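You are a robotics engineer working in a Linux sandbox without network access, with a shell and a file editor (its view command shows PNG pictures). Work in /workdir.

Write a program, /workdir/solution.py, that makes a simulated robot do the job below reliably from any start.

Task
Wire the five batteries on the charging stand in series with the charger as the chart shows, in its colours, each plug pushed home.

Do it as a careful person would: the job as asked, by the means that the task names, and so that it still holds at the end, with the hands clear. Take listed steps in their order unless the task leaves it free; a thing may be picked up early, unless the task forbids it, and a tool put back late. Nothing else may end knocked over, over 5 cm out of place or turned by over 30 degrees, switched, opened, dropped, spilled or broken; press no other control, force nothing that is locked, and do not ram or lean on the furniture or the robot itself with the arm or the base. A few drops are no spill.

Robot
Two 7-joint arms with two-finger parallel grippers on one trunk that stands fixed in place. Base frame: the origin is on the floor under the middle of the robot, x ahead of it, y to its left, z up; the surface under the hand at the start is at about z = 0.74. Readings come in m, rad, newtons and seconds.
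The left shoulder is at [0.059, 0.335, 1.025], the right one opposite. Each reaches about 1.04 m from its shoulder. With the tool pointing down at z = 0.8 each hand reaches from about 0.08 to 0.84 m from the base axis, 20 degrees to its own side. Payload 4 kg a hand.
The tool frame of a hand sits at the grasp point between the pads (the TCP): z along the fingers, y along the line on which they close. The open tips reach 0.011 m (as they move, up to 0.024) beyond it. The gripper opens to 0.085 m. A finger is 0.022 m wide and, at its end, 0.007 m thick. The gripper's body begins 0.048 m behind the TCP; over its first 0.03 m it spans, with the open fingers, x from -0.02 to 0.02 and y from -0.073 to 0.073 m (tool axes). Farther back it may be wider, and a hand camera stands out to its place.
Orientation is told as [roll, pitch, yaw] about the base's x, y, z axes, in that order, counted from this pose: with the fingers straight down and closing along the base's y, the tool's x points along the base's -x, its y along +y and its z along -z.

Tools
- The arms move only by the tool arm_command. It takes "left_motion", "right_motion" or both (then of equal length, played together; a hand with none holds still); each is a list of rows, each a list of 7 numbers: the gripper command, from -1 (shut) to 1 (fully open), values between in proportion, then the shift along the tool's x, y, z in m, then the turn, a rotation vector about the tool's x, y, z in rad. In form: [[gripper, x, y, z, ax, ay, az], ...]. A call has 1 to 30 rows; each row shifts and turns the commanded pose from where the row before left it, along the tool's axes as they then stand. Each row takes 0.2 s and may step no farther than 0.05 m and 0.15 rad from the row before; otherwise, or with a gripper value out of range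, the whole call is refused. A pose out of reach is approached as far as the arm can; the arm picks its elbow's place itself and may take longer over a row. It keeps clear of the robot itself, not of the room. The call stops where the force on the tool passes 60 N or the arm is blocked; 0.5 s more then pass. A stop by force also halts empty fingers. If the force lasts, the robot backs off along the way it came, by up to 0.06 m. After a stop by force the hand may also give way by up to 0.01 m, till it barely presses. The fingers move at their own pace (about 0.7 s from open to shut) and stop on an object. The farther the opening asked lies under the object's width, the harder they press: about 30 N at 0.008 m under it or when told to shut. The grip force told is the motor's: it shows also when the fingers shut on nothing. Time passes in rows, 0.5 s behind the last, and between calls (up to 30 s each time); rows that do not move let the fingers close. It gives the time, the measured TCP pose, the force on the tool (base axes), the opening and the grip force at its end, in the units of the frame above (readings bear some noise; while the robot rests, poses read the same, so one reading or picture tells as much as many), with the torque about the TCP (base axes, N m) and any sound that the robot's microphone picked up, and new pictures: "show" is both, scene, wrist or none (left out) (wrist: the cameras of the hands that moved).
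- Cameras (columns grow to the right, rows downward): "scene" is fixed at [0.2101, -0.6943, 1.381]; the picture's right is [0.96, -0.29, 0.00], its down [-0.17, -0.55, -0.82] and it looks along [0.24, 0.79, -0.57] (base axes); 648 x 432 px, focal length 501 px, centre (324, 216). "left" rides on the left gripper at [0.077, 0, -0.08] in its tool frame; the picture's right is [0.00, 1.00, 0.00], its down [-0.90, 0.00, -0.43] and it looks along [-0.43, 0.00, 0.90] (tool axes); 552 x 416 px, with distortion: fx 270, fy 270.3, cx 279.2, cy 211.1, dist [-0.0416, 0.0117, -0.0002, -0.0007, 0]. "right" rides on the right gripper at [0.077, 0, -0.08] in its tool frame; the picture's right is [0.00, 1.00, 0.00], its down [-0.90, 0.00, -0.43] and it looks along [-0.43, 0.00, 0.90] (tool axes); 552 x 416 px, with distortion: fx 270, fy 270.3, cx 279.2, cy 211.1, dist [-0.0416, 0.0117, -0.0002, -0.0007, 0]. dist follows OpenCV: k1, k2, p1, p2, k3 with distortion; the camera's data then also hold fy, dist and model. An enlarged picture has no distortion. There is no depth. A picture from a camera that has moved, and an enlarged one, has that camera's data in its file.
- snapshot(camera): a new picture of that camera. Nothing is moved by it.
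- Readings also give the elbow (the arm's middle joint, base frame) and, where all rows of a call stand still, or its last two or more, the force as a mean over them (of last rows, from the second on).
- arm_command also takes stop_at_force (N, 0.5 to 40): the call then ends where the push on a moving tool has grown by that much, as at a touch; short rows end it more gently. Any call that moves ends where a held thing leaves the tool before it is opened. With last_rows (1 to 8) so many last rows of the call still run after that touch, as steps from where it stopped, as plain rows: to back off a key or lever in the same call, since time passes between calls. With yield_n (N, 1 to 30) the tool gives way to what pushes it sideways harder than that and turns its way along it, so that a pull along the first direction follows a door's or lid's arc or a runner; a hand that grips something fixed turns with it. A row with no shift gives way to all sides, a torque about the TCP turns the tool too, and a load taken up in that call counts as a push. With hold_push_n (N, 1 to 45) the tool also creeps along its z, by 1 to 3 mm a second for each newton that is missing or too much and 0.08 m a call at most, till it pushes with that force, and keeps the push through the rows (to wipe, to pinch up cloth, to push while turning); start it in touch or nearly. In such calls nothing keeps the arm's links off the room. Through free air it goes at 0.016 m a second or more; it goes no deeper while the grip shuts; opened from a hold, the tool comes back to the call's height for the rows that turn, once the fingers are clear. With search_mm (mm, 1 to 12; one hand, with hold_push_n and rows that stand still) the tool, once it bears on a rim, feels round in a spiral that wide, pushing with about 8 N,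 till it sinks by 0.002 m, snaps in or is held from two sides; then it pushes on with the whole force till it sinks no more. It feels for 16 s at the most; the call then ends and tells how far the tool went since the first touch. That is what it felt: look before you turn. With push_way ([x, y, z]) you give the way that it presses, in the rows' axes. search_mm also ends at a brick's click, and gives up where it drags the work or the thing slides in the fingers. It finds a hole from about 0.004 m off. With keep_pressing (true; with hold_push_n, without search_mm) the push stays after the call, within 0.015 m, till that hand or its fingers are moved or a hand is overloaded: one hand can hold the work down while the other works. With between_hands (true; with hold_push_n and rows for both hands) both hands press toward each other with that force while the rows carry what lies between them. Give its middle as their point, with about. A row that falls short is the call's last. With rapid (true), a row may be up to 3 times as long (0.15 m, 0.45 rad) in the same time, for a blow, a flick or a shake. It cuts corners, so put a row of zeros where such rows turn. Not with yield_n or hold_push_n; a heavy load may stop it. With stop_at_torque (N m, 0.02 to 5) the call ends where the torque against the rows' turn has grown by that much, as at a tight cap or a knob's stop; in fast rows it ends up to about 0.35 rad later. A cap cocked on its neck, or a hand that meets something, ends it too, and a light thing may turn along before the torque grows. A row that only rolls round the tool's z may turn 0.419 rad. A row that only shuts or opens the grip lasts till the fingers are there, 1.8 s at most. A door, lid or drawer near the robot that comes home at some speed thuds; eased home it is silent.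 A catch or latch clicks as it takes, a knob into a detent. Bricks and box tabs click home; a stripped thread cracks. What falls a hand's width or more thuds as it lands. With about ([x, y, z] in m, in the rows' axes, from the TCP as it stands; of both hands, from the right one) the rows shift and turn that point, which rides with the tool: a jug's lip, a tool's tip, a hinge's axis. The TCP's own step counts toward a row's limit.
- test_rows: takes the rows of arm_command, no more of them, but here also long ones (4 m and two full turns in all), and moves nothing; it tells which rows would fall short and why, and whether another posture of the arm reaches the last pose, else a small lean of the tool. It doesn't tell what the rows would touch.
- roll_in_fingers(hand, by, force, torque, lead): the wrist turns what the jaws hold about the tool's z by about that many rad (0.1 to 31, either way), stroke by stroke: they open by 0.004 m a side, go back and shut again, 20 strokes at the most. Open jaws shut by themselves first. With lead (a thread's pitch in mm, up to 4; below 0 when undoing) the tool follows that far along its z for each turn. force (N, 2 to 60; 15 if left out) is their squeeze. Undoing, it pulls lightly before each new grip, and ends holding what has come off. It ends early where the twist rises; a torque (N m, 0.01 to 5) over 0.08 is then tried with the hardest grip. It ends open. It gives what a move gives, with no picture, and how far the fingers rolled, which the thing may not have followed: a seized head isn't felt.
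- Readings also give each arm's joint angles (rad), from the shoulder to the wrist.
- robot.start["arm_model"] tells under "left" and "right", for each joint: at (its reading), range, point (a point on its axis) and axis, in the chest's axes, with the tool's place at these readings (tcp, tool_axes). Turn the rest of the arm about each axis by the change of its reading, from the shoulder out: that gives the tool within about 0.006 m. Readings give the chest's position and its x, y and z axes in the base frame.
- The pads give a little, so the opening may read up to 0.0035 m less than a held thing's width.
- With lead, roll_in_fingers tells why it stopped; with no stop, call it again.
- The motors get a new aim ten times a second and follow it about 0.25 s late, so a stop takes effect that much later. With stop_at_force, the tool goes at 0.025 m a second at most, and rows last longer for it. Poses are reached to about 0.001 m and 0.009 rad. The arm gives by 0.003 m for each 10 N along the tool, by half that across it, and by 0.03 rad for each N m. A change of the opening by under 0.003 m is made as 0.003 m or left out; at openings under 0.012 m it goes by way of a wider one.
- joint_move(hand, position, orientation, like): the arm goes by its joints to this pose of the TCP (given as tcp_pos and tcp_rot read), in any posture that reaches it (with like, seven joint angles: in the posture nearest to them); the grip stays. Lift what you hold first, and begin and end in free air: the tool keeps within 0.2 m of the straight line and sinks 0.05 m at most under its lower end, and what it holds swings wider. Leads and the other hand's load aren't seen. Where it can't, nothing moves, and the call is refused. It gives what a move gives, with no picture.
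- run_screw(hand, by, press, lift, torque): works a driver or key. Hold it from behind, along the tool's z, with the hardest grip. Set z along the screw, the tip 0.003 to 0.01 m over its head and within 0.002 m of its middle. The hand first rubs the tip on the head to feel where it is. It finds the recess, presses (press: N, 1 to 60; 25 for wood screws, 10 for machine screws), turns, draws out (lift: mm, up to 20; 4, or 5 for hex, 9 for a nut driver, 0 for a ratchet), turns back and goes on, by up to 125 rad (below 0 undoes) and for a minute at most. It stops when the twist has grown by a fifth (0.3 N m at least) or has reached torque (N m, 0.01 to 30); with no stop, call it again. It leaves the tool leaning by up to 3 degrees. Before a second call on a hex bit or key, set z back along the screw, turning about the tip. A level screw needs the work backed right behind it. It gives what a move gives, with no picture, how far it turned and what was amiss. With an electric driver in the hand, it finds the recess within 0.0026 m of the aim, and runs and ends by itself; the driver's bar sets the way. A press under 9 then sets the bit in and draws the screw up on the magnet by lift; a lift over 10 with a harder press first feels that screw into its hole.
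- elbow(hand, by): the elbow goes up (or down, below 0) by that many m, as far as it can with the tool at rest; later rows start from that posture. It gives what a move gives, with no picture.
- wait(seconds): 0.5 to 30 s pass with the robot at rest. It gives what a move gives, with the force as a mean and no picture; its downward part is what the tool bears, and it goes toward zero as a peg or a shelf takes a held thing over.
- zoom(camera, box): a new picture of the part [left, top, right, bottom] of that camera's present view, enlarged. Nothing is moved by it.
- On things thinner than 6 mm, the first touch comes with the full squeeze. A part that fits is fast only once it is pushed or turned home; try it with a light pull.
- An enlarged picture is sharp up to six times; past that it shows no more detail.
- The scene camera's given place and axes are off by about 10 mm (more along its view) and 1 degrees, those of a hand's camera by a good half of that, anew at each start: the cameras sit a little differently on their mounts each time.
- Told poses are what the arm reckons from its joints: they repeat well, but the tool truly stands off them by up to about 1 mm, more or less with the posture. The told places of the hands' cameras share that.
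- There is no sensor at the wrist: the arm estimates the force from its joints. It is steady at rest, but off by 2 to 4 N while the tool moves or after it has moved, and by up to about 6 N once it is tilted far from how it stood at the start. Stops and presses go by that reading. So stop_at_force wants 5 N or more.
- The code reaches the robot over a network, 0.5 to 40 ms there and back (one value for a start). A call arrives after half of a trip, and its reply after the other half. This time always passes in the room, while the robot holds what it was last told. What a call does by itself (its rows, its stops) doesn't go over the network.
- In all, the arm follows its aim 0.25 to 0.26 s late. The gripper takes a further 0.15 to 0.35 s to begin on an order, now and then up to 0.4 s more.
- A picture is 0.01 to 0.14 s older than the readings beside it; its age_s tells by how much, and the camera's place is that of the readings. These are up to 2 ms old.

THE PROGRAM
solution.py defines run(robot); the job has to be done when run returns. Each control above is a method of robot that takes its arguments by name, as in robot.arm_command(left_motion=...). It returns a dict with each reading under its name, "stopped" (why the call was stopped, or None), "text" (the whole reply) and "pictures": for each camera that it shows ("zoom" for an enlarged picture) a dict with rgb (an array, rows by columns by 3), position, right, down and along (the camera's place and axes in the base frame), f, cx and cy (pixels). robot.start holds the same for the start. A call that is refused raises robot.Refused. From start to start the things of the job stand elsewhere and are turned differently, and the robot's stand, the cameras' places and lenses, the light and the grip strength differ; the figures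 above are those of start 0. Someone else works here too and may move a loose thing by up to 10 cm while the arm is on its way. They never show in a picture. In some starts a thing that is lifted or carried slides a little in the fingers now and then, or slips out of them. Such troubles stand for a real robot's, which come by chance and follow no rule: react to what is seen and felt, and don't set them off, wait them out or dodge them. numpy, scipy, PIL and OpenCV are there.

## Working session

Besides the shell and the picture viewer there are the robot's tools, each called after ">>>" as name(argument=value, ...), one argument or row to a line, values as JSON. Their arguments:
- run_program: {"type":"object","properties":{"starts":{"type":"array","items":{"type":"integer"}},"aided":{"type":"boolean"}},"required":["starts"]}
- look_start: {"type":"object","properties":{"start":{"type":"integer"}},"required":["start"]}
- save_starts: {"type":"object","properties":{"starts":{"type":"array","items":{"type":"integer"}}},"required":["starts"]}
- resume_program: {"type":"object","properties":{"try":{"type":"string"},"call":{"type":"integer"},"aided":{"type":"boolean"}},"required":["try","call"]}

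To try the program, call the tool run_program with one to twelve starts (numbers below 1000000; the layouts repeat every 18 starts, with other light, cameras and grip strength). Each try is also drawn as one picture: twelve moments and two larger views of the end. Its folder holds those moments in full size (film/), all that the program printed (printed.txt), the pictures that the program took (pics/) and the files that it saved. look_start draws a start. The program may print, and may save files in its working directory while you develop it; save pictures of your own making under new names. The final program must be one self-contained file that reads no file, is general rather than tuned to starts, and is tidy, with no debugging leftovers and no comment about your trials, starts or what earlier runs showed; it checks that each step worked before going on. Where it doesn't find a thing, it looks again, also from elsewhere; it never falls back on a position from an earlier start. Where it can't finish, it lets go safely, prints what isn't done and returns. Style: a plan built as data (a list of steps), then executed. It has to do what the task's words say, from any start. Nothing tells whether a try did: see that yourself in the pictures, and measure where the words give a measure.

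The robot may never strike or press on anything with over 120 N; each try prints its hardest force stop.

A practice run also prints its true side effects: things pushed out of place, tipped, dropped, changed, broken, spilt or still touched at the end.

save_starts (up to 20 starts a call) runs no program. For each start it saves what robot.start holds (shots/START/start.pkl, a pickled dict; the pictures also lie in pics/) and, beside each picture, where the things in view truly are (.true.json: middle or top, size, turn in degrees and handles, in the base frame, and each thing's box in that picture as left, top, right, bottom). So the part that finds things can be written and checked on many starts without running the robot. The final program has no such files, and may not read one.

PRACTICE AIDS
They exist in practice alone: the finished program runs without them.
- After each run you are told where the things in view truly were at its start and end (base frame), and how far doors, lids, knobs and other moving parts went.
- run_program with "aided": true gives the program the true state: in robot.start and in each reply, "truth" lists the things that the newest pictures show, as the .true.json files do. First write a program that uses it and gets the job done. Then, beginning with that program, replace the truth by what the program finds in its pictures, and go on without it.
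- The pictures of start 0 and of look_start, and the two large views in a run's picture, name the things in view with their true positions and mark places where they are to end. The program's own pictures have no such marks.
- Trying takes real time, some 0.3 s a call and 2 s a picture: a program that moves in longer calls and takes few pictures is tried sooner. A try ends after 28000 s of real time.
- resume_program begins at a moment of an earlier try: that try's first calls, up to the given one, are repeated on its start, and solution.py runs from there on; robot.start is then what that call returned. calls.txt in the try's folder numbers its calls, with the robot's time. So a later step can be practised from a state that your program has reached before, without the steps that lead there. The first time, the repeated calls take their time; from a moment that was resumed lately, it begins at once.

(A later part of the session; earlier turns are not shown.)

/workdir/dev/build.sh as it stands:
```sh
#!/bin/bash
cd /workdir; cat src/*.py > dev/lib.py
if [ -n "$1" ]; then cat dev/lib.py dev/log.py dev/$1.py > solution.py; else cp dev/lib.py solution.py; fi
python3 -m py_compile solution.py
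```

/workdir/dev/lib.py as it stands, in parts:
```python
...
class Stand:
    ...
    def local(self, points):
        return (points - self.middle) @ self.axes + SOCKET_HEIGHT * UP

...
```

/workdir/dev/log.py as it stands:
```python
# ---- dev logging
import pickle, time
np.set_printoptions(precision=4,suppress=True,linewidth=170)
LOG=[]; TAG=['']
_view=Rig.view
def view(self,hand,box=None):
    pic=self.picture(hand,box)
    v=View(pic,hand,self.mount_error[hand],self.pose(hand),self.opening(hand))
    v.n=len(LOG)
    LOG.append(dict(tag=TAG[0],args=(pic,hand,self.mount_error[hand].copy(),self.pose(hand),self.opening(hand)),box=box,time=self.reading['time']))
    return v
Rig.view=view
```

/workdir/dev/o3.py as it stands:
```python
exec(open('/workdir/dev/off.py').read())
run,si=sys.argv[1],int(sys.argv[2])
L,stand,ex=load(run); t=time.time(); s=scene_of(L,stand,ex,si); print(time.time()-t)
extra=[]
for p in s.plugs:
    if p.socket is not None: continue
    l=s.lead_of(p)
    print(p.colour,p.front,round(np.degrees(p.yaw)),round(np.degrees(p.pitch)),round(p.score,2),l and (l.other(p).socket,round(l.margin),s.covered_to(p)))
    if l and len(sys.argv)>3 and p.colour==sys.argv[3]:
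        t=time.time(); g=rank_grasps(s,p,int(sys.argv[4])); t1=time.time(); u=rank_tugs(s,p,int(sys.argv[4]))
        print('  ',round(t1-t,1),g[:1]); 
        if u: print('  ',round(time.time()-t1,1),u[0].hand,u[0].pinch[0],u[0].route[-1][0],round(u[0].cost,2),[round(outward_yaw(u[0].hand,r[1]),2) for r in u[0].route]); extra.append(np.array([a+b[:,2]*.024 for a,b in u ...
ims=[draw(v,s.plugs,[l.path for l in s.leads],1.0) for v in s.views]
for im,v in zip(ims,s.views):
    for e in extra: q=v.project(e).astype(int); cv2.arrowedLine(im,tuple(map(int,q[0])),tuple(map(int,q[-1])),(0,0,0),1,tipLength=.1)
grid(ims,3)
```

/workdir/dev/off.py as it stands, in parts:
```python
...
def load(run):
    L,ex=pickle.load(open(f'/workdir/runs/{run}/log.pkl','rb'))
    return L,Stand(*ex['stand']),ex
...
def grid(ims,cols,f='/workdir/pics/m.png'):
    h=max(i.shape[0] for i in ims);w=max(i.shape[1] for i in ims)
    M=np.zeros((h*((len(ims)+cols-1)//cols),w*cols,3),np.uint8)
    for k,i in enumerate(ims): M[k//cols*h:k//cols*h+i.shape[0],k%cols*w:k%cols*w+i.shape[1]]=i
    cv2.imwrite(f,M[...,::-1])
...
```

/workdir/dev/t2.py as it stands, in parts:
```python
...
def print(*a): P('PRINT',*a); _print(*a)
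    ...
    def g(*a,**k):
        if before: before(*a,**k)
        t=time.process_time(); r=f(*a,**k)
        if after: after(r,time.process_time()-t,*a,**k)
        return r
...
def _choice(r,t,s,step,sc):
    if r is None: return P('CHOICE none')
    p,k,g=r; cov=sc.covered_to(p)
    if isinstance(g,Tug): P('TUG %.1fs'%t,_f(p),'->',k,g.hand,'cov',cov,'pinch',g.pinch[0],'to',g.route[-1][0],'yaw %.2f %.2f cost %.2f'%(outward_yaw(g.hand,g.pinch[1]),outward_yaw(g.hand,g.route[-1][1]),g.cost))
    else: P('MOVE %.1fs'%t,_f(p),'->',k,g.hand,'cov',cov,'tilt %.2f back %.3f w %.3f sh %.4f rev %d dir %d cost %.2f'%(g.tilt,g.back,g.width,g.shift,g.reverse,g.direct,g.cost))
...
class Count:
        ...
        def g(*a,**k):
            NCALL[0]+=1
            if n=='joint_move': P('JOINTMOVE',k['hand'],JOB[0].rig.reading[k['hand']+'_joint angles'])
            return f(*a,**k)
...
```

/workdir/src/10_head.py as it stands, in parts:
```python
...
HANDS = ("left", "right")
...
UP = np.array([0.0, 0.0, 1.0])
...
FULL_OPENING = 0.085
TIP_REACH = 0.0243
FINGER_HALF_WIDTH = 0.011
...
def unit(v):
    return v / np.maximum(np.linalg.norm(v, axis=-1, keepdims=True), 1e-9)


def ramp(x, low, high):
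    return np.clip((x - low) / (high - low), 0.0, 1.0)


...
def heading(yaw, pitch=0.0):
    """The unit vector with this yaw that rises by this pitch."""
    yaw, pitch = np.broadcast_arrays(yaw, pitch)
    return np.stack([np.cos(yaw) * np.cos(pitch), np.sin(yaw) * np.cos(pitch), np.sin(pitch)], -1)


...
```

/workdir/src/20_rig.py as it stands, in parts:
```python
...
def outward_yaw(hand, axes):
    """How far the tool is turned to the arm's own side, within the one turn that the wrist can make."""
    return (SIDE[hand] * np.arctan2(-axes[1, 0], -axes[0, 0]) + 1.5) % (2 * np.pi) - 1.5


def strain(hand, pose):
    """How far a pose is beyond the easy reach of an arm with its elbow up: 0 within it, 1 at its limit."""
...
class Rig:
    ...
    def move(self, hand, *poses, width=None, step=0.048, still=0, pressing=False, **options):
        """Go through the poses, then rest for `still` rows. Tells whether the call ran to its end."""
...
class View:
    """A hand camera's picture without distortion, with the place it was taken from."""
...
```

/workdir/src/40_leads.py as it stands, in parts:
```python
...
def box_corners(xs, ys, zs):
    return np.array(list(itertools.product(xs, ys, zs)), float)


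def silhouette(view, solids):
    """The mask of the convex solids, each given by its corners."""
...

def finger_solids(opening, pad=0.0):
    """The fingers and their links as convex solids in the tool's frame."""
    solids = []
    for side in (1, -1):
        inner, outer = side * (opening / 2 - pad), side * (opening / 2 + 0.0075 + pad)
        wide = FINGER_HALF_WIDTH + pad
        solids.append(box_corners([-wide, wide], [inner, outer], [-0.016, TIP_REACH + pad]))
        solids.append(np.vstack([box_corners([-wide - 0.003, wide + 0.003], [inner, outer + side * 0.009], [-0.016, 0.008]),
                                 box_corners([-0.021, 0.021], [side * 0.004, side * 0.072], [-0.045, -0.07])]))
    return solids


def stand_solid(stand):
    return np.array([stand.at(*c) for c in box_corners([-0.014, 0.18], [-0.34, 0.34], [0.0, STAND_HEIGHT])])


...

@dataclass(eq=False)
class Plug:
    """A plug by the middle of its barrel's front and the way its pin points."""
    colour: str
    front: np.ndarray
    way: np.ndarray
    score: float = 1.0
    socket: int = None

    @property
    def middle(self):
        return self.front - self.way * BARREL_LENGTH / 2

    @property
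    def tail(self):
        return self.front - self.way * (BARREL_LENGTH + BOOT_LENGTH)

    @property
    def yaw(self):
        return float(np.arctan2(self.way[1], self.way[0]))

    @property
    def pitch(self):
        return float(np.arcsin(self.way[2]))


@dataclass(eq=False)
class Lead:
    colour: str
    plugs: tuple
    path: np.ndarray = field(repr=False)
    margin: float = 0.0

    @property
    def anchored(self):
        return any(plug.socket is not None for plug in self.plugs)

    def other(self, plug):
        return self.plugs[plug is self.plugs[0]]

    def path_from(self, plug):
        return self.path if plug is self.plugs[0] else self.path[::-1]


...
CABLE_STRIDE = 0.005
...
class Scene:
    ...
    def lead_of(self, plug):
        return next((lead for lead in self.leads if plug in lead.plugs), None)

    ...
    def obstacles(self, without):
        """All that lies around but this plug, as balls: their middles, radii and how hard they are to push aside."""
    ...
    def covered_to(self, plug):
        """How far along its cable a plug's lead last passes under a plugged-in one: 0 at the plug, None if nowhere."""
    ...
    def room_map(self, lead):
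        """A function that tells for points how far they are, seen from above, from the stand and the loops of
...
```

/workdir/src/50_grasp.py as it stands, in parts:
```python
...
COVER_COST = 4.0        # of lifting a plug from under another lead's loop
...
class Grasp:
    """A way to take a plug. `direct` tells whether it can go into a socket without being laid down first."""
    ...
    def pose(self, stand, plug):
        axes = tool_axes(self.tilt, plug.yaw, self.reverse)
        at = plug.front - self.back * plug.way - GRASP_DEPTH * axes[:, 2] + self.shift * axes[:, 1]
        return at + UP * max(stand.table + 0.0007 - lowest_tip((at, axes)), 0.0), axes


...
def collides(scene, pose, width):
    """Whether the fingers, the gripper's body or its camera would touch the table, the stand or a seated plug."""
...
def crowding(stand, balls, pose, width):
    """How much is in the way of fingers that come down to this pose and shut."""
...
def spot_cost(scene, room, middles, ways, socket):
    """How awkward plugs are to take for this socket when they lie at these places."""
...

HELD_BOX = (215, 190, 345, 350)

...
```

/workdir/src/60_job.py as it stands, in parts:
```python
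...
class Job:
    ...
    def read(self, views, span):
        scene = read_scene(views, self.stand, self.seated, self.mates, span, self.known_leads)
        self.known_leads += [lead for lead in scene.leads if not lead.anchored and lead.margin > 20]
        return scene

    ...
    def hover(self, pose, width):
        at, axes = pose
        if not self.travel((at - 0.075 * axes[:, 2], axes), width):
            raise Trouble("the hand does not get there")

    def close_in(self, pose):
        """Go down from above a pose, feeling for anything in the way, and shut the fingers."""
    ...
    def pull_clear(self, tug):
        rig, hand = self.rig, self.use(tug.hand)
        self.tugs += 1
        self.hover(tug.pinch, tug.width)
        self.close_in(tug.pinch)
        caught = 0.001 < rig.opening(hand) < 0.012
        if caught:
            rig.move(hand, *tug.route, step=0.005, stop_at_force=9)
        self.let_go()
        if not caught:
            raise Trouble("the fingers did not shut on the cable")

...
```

View /workdir/pics/m.png

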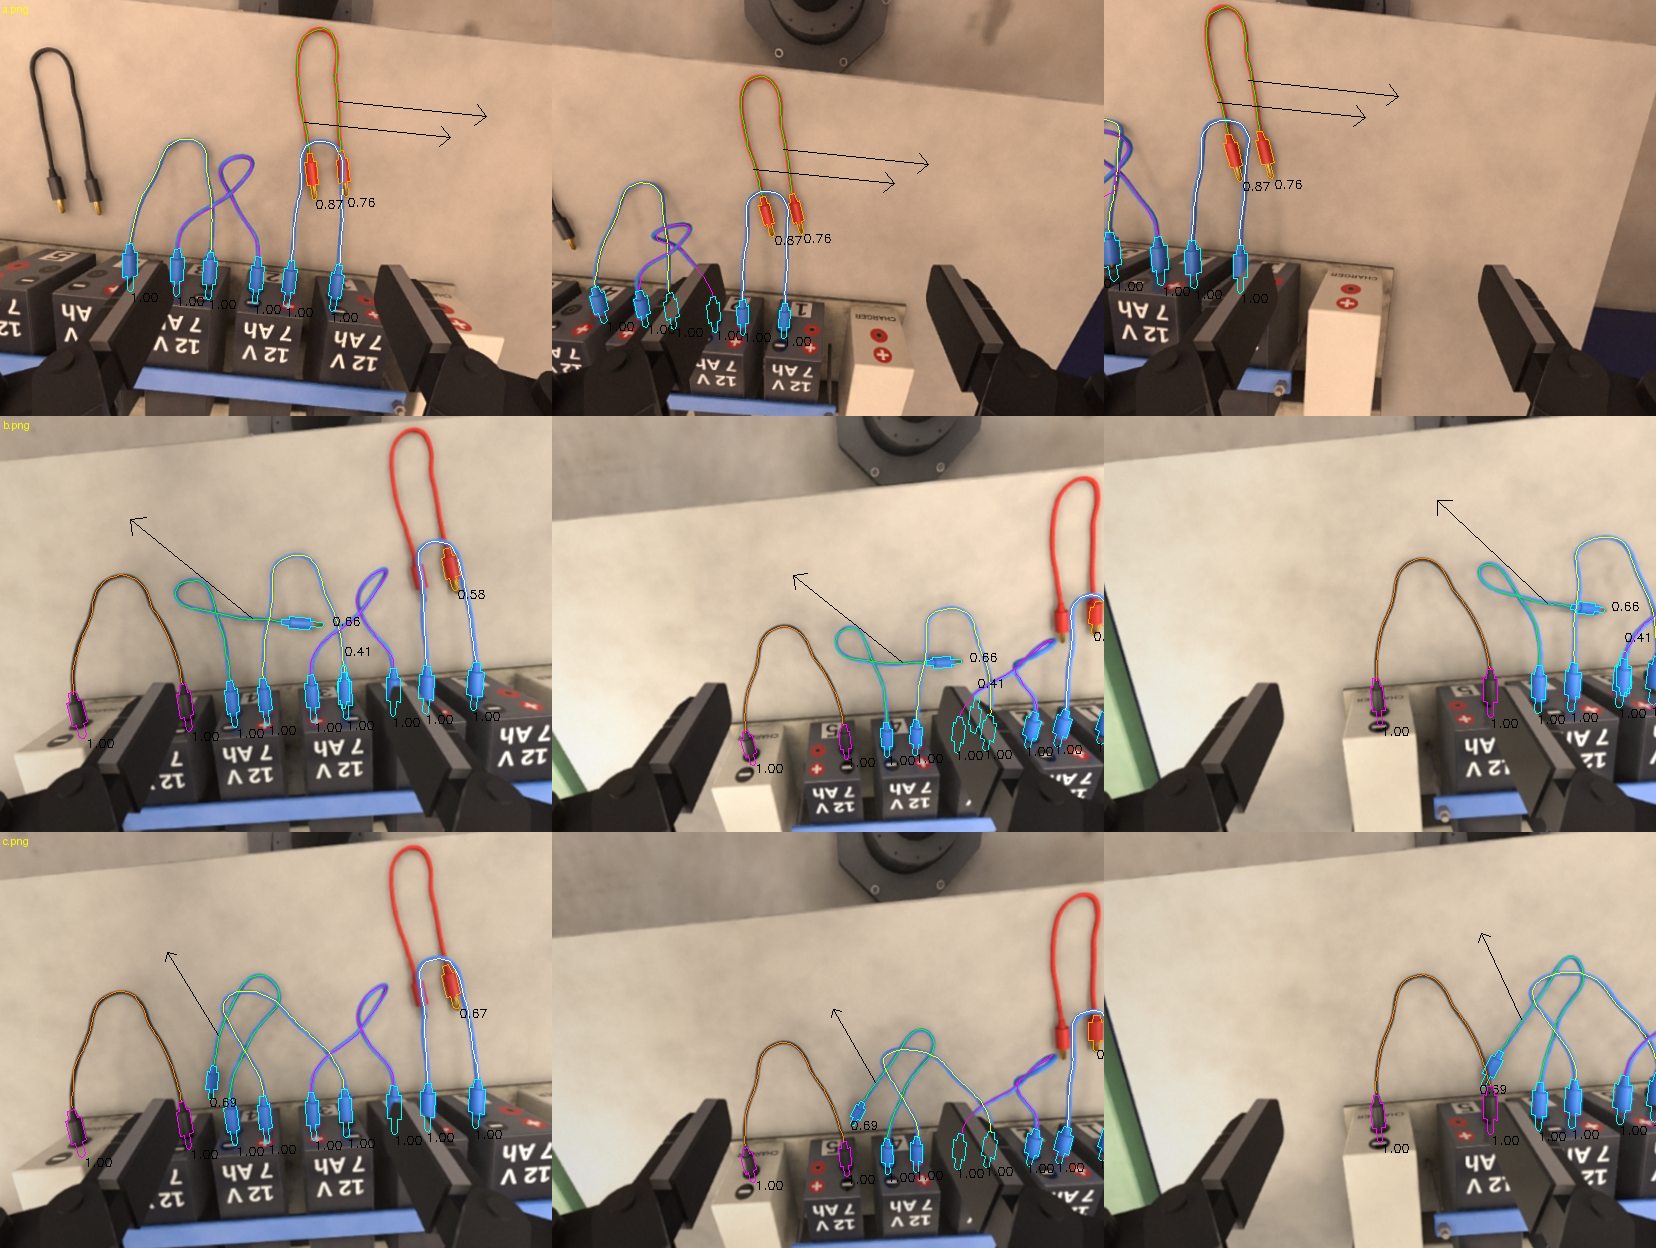

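```bash
cd /workdir && python3 - <<'E'
def sub(f,a,b,n=1):
    s=open(f).read(); assert s.count(a)>=1,(f,a); open(f,'w').write(s.replace(a,b,n))
l='src/40_leads.py'
sub(l,'''        solids.append(np.vstack([box_corners([-wide - 0.003, wide + 0.003], [inner, outer + side * 0.009], [-0.016, 0.008]),
                                 box_corners([-0.021, 0.021], [side * 0.004, side * 0.072], [-0.045, -0.07])]))
''','''        solids.append(np.vstack([box_corners([-wide - 0.003, wide + 0.003], [inner, outer + side * 0.004], [-0.016, 0.004]),
                                 box_corners([-wide, wide], [outer + side * 0.022], [-0.012, -0.025]),
                                 box_corners([-wide, wide], [side * (0.062 + 0.14 * opening)], [-0.07]),
                                 box_corners([-0.021, 0.021], [side * 0.004, side * 0.04], [-0.045, -0.07])]))
''')
s=open('src/50_grasp.py').read()
a=s.index('@dataclass\nclass Tug'); b=s.index('HELD_BOX =')
s=s[:a]+'''@dataclass
class Tug:
    """A way to draw a plug into the clear by its cable: the pose in which that is pinched, and the pull."""
    hand: str
    pose: tuple
    pull: np.ndarray
    cost: float
    width: float = 0.018


def trail(pinch, middle, length, pulls):
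    """Where a plug's middle trails, seen from above, after each of these pulls on a limp cable."""
    middles = np.tile(middle, (len(pulls), 1))
    for share in np.linspace(0.0, 1.0, 13):
        arms = (middles - pinch - share * pulls) * [1, 1, 0]
        middles = middles - unit(arms) * np.maximum(np.linalg.norm(arms, axis=1, keepdims=True) - length, 0)
    return middles


def rank_tugs(scene, plug, socket):
    """The ways to draw a plug to a better place by its cable, the best first.

    A plug ends up somewhere between where a limp cable and where a stiff one would take it.
    """
    stand, lead = scene.stand, scene.lead_of(plug)
    path, room, covered, around = lead.path_from(plug), scene.room_map(lead), scene.covered_to(plug), scene.obstacles(None)
    pulls = np.vstack([length * heading(np.arange(16) * np.pi / 8) for length in (0.04, 0.07, 0.10, 0.13, 0.17)])
    shares, tugs = np.linspace(0.0, 1.0, 13)[:, None, None], []
    for k in range(3, len(path) - 12 if lead.anchored else len(path) // 2, 2):
        pinch, behind, ahead = path[k], k * CABLE_STRIDE, (len(path) - k) * CABLE_STRIDE
        ends = pinch + pulls
        limp = trail(pinch, plug.middle, (np.linalg.norm(pinch - plug.middle) + behind + 0.024) / 2, pulls)
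        costs = (3 * behind + 2 * np.linalg.norm(pulls, axis=1) + 3 * ramp(room(pinch + shares * pulls)[0], 0.02, 0.005).mean(0)
                 + 10 * ramp(stand.local(ends)[:, 0], -0.30, -0.36) + COVER_COST * (covered is not None and behind < covered + 0.012))
        for stiffness in (0.2, 0.8):
            middles = limp + stiffness * (plug.middle + pulls - limp)
            costs += (spot_cost(scene, room, middles, unit((middles - ends) * [1, 1, 0]), socket)
                      + COVER_COST * ramp(room(ends + shares * (middles - ends))[0].min(0), 0.012, 0.0)) / 2
        if lead.anchored:
            costs += 20 * ramp(np.linalg.norm(ends - lead.other(plug).tail, axis=1) / ahead, 0.8, 0.95)
        balls = around[np.linalg.norm(around[:, None, :3] - path[None, max(k - 5, 0):k + 6], axis=2).min(1) > 0.003]
        spot = Plug(plug.colour, pinch - 0.006 * UP, unit(path[k - 2] - path[k + 2]))
        for hand, tilt, reverse in itertools.product(HANDS, (0.0, 0.3, -0.3), (False, True)):
            at, axes = pose = Grasp(hand, tilt, reverse, 0.0).pose(stand, spot)
            first = max(strain(hand, pose), strain(hand, (at + 0.09 * UP, axes)))
            if first > 0.9 or collides(scene, pose, Tug.width):
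                continue
            first += (2 * crowding(stand, balls, pose, Tug.width) + abs(tilt) * (3 if pinch[2] < stand.table + 0.01 else 0.5)
                      + 2 * abs(spot.way[2]) + 0.1 * reverse)
            for j in np.argsort(costs)[:4]:
                last = strain(hand, (at + pulls[j], axes))
                if last < 0.9 and not collides(scene, (at + pulls[j], axes), Tug.width):
                    tugs.append(Tug(hand, pose, pulls[j], float(costs[j] + first + last)))
    return sorted(tugs, key=lambda tug: tug.cost)


'''+s[b:]
open('src/50_grasp.py','w').write(s)
j='src/60_job.py'
sub(j,'''        self.hover(tug.pinch, tug.width)
        self.close_in(tug.pinch)
''','''        self.hover(tug.pose, tug.width)
        self.close_in(tug.pose)
''')
sub(j,'''            rig.move(hand, *tug.route, step=0.005, stop_at_force=9)
''','''            at, axes = tug.pose[0] + 0.008 * UP, tug.pose[1]
            rig.move(hand, (at, axes), (at + tug.pull, axes), step=0.005, stop_at_force=9)
''')
sub('dev/t2.py',"""g.pinch[0],'to',g.route[-1][0],'yaw %.2f %.2f cost %.2f'%(outward_yaw(g.hand,g.pinch[1]),outward_yaw(g.hand,g.route[-1][1]),g.cost))""","""g.pose[0],'pull',g.pull,'yaw %.2f cost %.2f'%(outward_yaw(g.hand,g.pose[1]),g.cost))""")
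s=open('dev/o3.py').read()
a=s.index("        if u: print"); b=s.index('ims=[')
open('dev/o3.py','w').write(s[:a]+"        if u: a,b=u[0].pose; print('  ',round(time.time()-t1,1),u[0].hand,a,u[0].pull,round(u[0].cost,2)); extra.append(np.array([a,a+u[0].pull])+b[:,2]*.024)\n"+s[b:])
E
cat > dev/o7.py <<'E'
exec(open('/workdir/dev/off.py').read())
L,stand,ex=load('009_start2'); ims=[]
for n in (127,129,134):
    v=View(*L[n]['args']); at,axes=v.tool
    m=silhouette(v,[at+s@axes.T for s in finger_solids(v.opening,0.001)])
    im=v.rgb.copy(); c,_=cv2.findContours(m.astype(np.uint8),cv2.RETR_LIST,cv2.CHAIN_APPROX_NONE); cv2.drawContours(im,c,-1,(0,255,0),1); ims.append(im[200:])
grid(ims,3,'/workdir/pics/a.png')
E
python3 dev/o7.py; python3 dev/o3.py 009_start2 7 red 0;  python3 dev/o3.py 009_start2 22 blue 10
```

```text
4.339157819747925
red [0.4738 0.0153 0.7472] 14 -1 0.87 (None, 87, 0.015)
   0.2 [Grasp(hand='left', tilt=0.2850869130661923, reverse=False, back=0.017, width=0.026, shift=-0.004, direct=True, cost=np.float64(0.7058923241949338))]
   1.4 left [ 0.3936 -0.0062  0.7661] [0.   0.17 0.  ] 0.91
red [0.4664 0.0532 0.7472] 16 0 0.76 (None, 87, 0.0)
   0.2 [Grasp(hand='left', tilt=0.29244139850843737, reverse=False, back=0.017, width=0.024, shift=0, direct=True, cost=np.float64(0.42113886727220423))]
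   1.6 left [0.3764 0.0318 0.7661] [0.   0.17 0.  ] 0.76
4.426126718521118
red [0.4641 0.0456 0.7589] 24 -18 0.58 None
blue [ 0.507  -0.12    0.7472] 78 -16 0.66 (8, 50, 0.02)
   0.2 [Grasp(hand='right', tilt=0.13359002456587737, reverse=True, back=0.017, width=0.024, shift=0, direct=True, cost=np.float64(0.41228848431606974))]
   1.5 right [ 0.4919 -0.1882  0.7828] [-0.1202 -0.1202  0.    ] 2.08
blue [ 0.581  -0.0822  0.7518] 175 -10 0.41 None
```

View /workdir/pics/a.png

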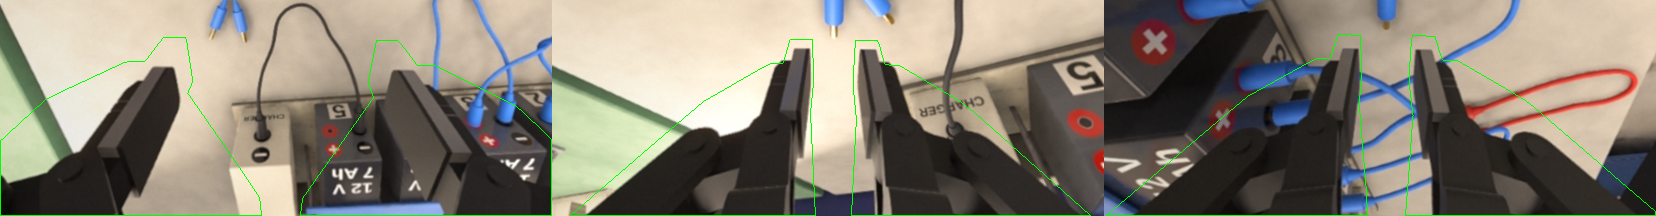

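```bash
cd /workdir && python3 - <<'E'
s=open('src/40_leads.py').read()
a=s.index('def finger_solids'); b=s.index('def stand_solid')
s=s[:a]+'''def finger_solids(opening, pad=0.0):
    """The fingers and their links as convex solids in the tool's frame."""
    solids, wide = [], FINGER_HALF_WIDTH + pad
    tip = TIP_REACH - 0.012 * (opening / FULL_OPENING) ** 3
    for side in (1, -1):
        inner, outer = side * (opening / 2 - pad), side * (opening / 2 + 0.0075 + pad)
        solids.append(box_corners([-wide, wide], [inner, outer], [tip - 0.04, tip + pad]))
        solids.append(np.vstack([box_corners([-wide - 0.003, wide + 0.003], [inner, outer + side * 0.004], [tip - 0.04, tip - 0.022]),
                                 box_corners([-wide, wide], [outer + side * 0.02], [tip - 0.05]),
                                 box_corners([-wide, wide], [side * (0.062 + 0.14 * opening)], [-0.07]),
                                 box_corners([-0.021, 0.021], [side * 0.004, side * 0.04], [-0.045, -0.07])]))
    return solids


'''+s[b:]
open('src/40_leads.py','w').write(s)
E
python3 dev/o7.py; dev/build.sh t2
```

```text
(no output)
```

View /workdir/pics/a.png

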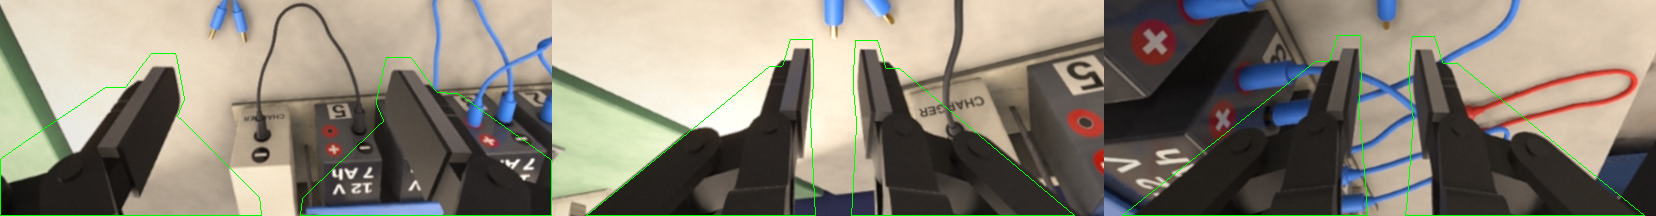

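>>> run_program(
  starts=[0,1,2,3],
)

```text
start 0: the program ran to its end; ended at 41 s after 30 calls; force stops 0; side effects: none; picture: runs/010_start0/film.png
truly, at the start (base frame, m): red lead middle [0.326, 0.207, 0.743]; red plug middle [0.42, 0.239, 0.747], turned -81.0 degrees; red plug middle [0.424, 0.21, 0.747], turned -77.0 degrees; blue lead middle [0.262, 0.2, 0.745]; blue plug middle [0.344, 0.258, 0.747], turned -66.0 degrees; blue plug middle [0.362, 0.211, 0.747], turned -73.0 degrees; blue lead middle [0.392, 0.082, 0.743]; blue plug middle [0.491, 0.098, 0.747], turned -93.0 degrees; blue plug middle [0.488, 0.056, 0.747], turned -93.0 degrees; blue lead middle [0.319, -0.042, 0.743]; blue plug middle [0.408, 0.003, 0.747], turned -74.0 degrees; blue plug middle [0.419, -0.038, 0.747], turned -78.0 degrees; blue lead middle [0.318, -0.215, 0.743]; blue plug middle [0.418, -0.22, 0.747], turned -105.0 degrees; blue plug middle [0.407, -0.26, 0.747], turned -105.0 degrees; black lead middle [0.29, -0.159, 0.746]
truly, at the end (base frame, m): red lead middle [0.326, 0.207, 0.743]; red plug middle [0.42, 0.239, 0.747], turned -81.0 degrees; red plug middle [0.424, 0.21, 0.747], turned -77.0 degrees; blue lead middle [0.262, 0.2, 0.745]; blue plug middle [0.344, 0.258, 0.747], turned -66.0 degrees; blue plug middle [0.362, 0.211, 0.747], turned -73.0 degrees; blue lead middle [0.392, 0.082, 0.743]; blue plug middle [0.491, 0.098, 0.747], turned -93.0 degrees; blue plug middle [0.488, 0.056, 0.747], turned -93.0 degrees; blue lead middle [0.319, -0.042, 0.743]; blue plug middle [0.408, 0.003, 0.747], turned -74.0 degrees; blue plug middle [0.419, -0.038, 0.747], turned -78.0 degrees; blue lead middle [0.318, -0.215, 0.743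]; blue plug middle [0.418, -0.22, 0.747], turned -105.0 degrees; blue plug middle [0.407, -0.26, 0.747], turned -105.0 degrees; black lead middle [0.29, -0.159, 0.746]
 "solution.py", line 1431, in run
    undone = job.do()
  File "solution.py", line 1417, in do
    share_out(plan, self.survey())
                    ~~~~~~~~~~~^^
  File "solution.py", line 1154, in survey
    return self.read([view for side in sides for view in self.views_around(side * 0.19, 0.13, vary)], (-0.55, 0.55))
                                                         ~~~~~~~~~~~~~~~~~^^^^^^^^^^^^^^^^^^^^^^^^^
  File "solution.py", line 1140, in views_around
    self.use(HANDS[left < 0])
             ~~~~~^^^^^^^^^^
TypeError: tuple indices must be integers or slices, not numpy.bool

real 51

start 1: the program ran to its end; ended at 39 s after 30 calls; force stops 0; side effects: none; picture: runs/010_start1/film.png
truly, at the start (base frame, m): red lead middle [0.421, 0.141, 0.743]; red plug middle [0.516, 0.113, 0.747], turned -118.0 degrees; red plug middle [0.497, 0.076, 0.747], turned -118.0 degrees; blue lead middle [0.397, 0.264, 0.743]; blue plug middle [0.497, 0.26, 0.747], turned -104.0 degrees; blue plug middle [0.486, 0.22, 0.747], turned -104.0 degrees; blue lead middle [0.414, 0.052, 0.743]; blue plug middle [0.508, 0.019, 0.747], turned -122.0 degrees; blue plug middle [0.486, -0.017, 0.747], turned -122.0 degrees; blue lead middle [0.41, -0.072, 0.743]; blue plug middle [0.504, -0.107, 0.747], turned -123.0 degrees; blue plug middle [0.481, -0.142, 0.747], turned -123.0 degrees; blue lead middle [0.442, -0.358, 0.743]; blue plug middle [0.515, -0.29, 0.747], turned -59.0 degrees; blue plug middle [0.536, -0.326, 0.747], turned -59.0 degrees; black lead middle [0.344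, -0.216, 0.743]
truly, at the end (base frame, m): red lead middle [0.421, 0.141, 0.743]; red plug middle [0.516, 0.113, 0.747], turned -118.0 degrees; red plug middle [0.497, 0.076, 0.747], turned -118.0 degrees; blue lead middle [0.397, 0.264, 0.743]; blue plug middle [0.497, 0.26, 0.747], turned -104.0 degrees; blue plug middle [0.486, 0.22, 0.747], turned -104.0 degrees; blue lead middle [0.414, 0.052, 0.743]; blue plug middle [0.508, 0.019, 0.747], turned -122.0 degrees; blue plug middle [0.486, -0.017, 0.747], turned -122.0 degrees; blue lead middle [0.41, -0.072, 0.743]; blue plug middle [0.504, -0.107, 0.747], turned -123.0 degrees; blue plug middle [0.481, -0.142, 0.747], turned -123.0 degrees; blue lead middle [0.442, -0.358, 0.743]; blue plug middle [0.515, -0.29, 0.747], turned -59.0 degrees; blue plug middle [0.536, -0.326, 0.747], turned -59.0 degrees; black lead middle [0.344, -0.216, 0.743]
 "solution.py", line 1431, in run
    undone = job.do()
  File "solution.py", line 1417, in do
    share_out(plan, self.survey())
                    ~~~~~~~~~~~^^
  File "solution.py", line 1154, in survey
    return self.read([view for side in sides for view in self.views_around(side * 0.19, 0.13, vary)], (-0.55, 0.55))
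                                                         ~~~~~~~~~~~~~~~~~^^^^^^^^^^^^^^^^^^^^^^^^^
  File "solution.py", line 1140, in views_around
    self.use(HANDS[left < 0])
             ~~~~~^^^^^^^^^^
TypeError: tuple indices must be integers or slices, not numpy.bool

real 48

start 2: the program ran to its end; ended at 45 s after 31 calls; force stops 0; side effects: none; picture: runs/010_start2/film.png
truly, at the start (base frame, m): red lead middle [0.365, 0.01, 0.743]; red plug middle [0.454, 0.054, 0.747], turned -76.0 degrees; red plug middle [0.464, 0.013, 0.747], turned -76.0 degrees; blue lead middle [0.413, 0.177, 0.743]; blue plug middle [0.509, 0.149, 0.747], turned -119.0 degrees; blue plug middle [0.488, 0.112, 0.747], turned -119.0 degrees; blue lead middle [0.364, -0.08, 0.746]; blue plug middle [0.443, -0.034, 0.749], turned 130.0 degrees; blue plug middle [0.46, -0.059, 0.747], turned 96.0 degrees; blue lead middle [0.424, -0.146, 0.743]; blue plug middle [0.524, -0.149, 0.747], turned -101.0 degrees; blue plug middle [0.514, -0.188, 0.747], turned -104.0 degrees; blue lead middle [0.36, -0.404, 0.746]; blue plug middle [0.456, -0.407, 0.747], turned 95.0 degrees; blue plug middle [0.449, -0.435, 0.749], turned 61.0 degrees; black lead middle [0.417, -0.294, 0.743]
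truly, at the end (base frame, m): red lead middle [0.365, 0.01, 0.743]; red plug middle [0.454, 0.054, 0.747], turned -76.0 degrees; red plug middle [0.464, 0.013, 0.747], turned -76.0 degrees; blue lead middle [0.413, 0.177, 0.743]; blue plug middle [0.509, 0.149, 0.747], turned -119.0 degrees; blue plug middle [0.488, 0.112, 0.747], turned -119.0 degrees; blue lead middle [0.364, -0.08, 0.746]; blue plug middle [0.443, -0.034, 0.749], turned 130.0 degrees; blue plug middle [0.46, -0.059, 0.747], turned 96.0 degrees; blue lead middle [0.424, -0.146, 0.743]; blue plug middle [0.524, -0.149, 0.747], turned -101.0 degrees; blue plug middle [0.514, -0.188, 0.747], turned -104.0 degrees; blue lead middle [0.36, -0.404, 0.746]; blue plug middle [0.456, -0.407, 0.747], turned 95.0 degrees; blue plug middle [0.449, -0.435, 0.749], turned 61.0 degrees; black lead middle [0.417, -0.294, 0.743]
 "solution.py", line 1431, in run
    undone = job.do()
  File "solution.py", line 1417, in do
    share_out(plan, self.survey())
                    ~~~~~~~~~~~^^
  File "solution.py", line 1154, in survey
    return self.read([view for side in sides for view in self.views_around(side * 0.19, 0.13, vary)], (-0.55, 0.55))
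                                                         ~~~~~~~~~~~~~~~~~^^^^^^^^^^^^^^^^^^^^^^^^^
  File "solution.py", line 1140, in views_around
    self.use(HANDS[left < 0])
             ~~~~~^^^^^^^^^^
TypeError: tuple indices must be integers or slices, not numpy.bool

real 54

start 3: the program ran to its end; ended at 41 s after 30 calls; force stops 0; side effects: none; picture: runs/010_start3/film.png
truly, at the start (base frame, m): red lead middle [0.416, 0.242, 0.743]; red plug middle [0.515, 0.246, 0.747], turned -99.0 degrees; red plug middle [0.508, 0.205, 0.747], turned -99.0 degrees; blue lead middle [0.328, 0.262, 0.744]; blue plug middle [0.428, 0.286, 0.747], turned -86.0 degrees; blue plug middle [0.423, 0.247, 0.747], turned -85.0 degrees; blue lead middle [0.408, 0.057, 0.743]; blue plug middle [0.501, 0.091, 0.747], turned -82.0 degrees; blue plug middle [0.507, 0.05, 0.747], turned -82.0 degrees; blue lead middle [0.433, -0.03, 0.743]; blue plug middle [0.531, -0.009, 0.747], turned -90.0 degrees; blue plug middle [0.531, -0.051, 0.747], turned -90.0 degrees; blue lead middle [0.417, -0.234, 0.743]; blue plug middle [0.504, -0.184, 0.747], turned -73.0 degrees; blue plug middle [0.516, -0.225, 0.747], turned -73.0 degrees; black lead middle [0.356, -0.118, 0.743]
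truly, at the end (base frame, m): red lead middle [0.416, 0.242, 0.743]; red plug middle [0.515, 0.246, 0.747], turned -99.0 degrees; red plug middle [0.508, 0.205, 0.747], turned -99.0 degrees; blue lead middle [0.328, 0.262, 0.744]; blue plug middle [0.428, 0.286, 0.747], turned -86.0 degrees; blue plug middle [0.423, 0.247, 0.747], turned -85.0 degrees; blue lead middle [0.408, 0.057, 0.743]; blue plug middle [0.501, 0.091, 0.747], turned -82.0 degrees; blue plug middle [0.507, 0.05, 0.747], turned -82.0 degrees; blue lead middle [0.433, -0.03, 0.743]; blue plug middle [0.531, -0.009, 0.747], turned -90.0 degrees; blue plug middle [0.531, -0.051, 0.747], turned -90.0 degrees; blue lead middle [0.417, -0.234, 0.743]; blue plug middle [0.504, -0.184, 0.747], turned -73.0 degrees; blue plug middle [0.516, -0.225, 0.747], turned -73.0 degrees; black lead middle [0.356, -0.118, 0.743]
 "solution.py", line 1431, in run
    undone = job.do()
  File "solution.py", line 1417, in do
    share_out(plan, self.survey())
                    ~~~~~~~~~~~^^
  File "solution.py", line 1154, in survey
    return self.read([view for side in sides for view in self.views_around(side * 0.19, 0.13, vary)], (-0.55, 0.55))
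                                                         ~~~~~~~~~~~~~~~~~^^^^^^^^^^^^^^^^^^^^^^^^^
  File "solution.py", line 1140, in views_around
    self.use(HANDS[left < 0])
             ~~~~~^^^^^^^^^^
TypeError: tuple indices must be integers or slices, not numpy.bool

real 51
```

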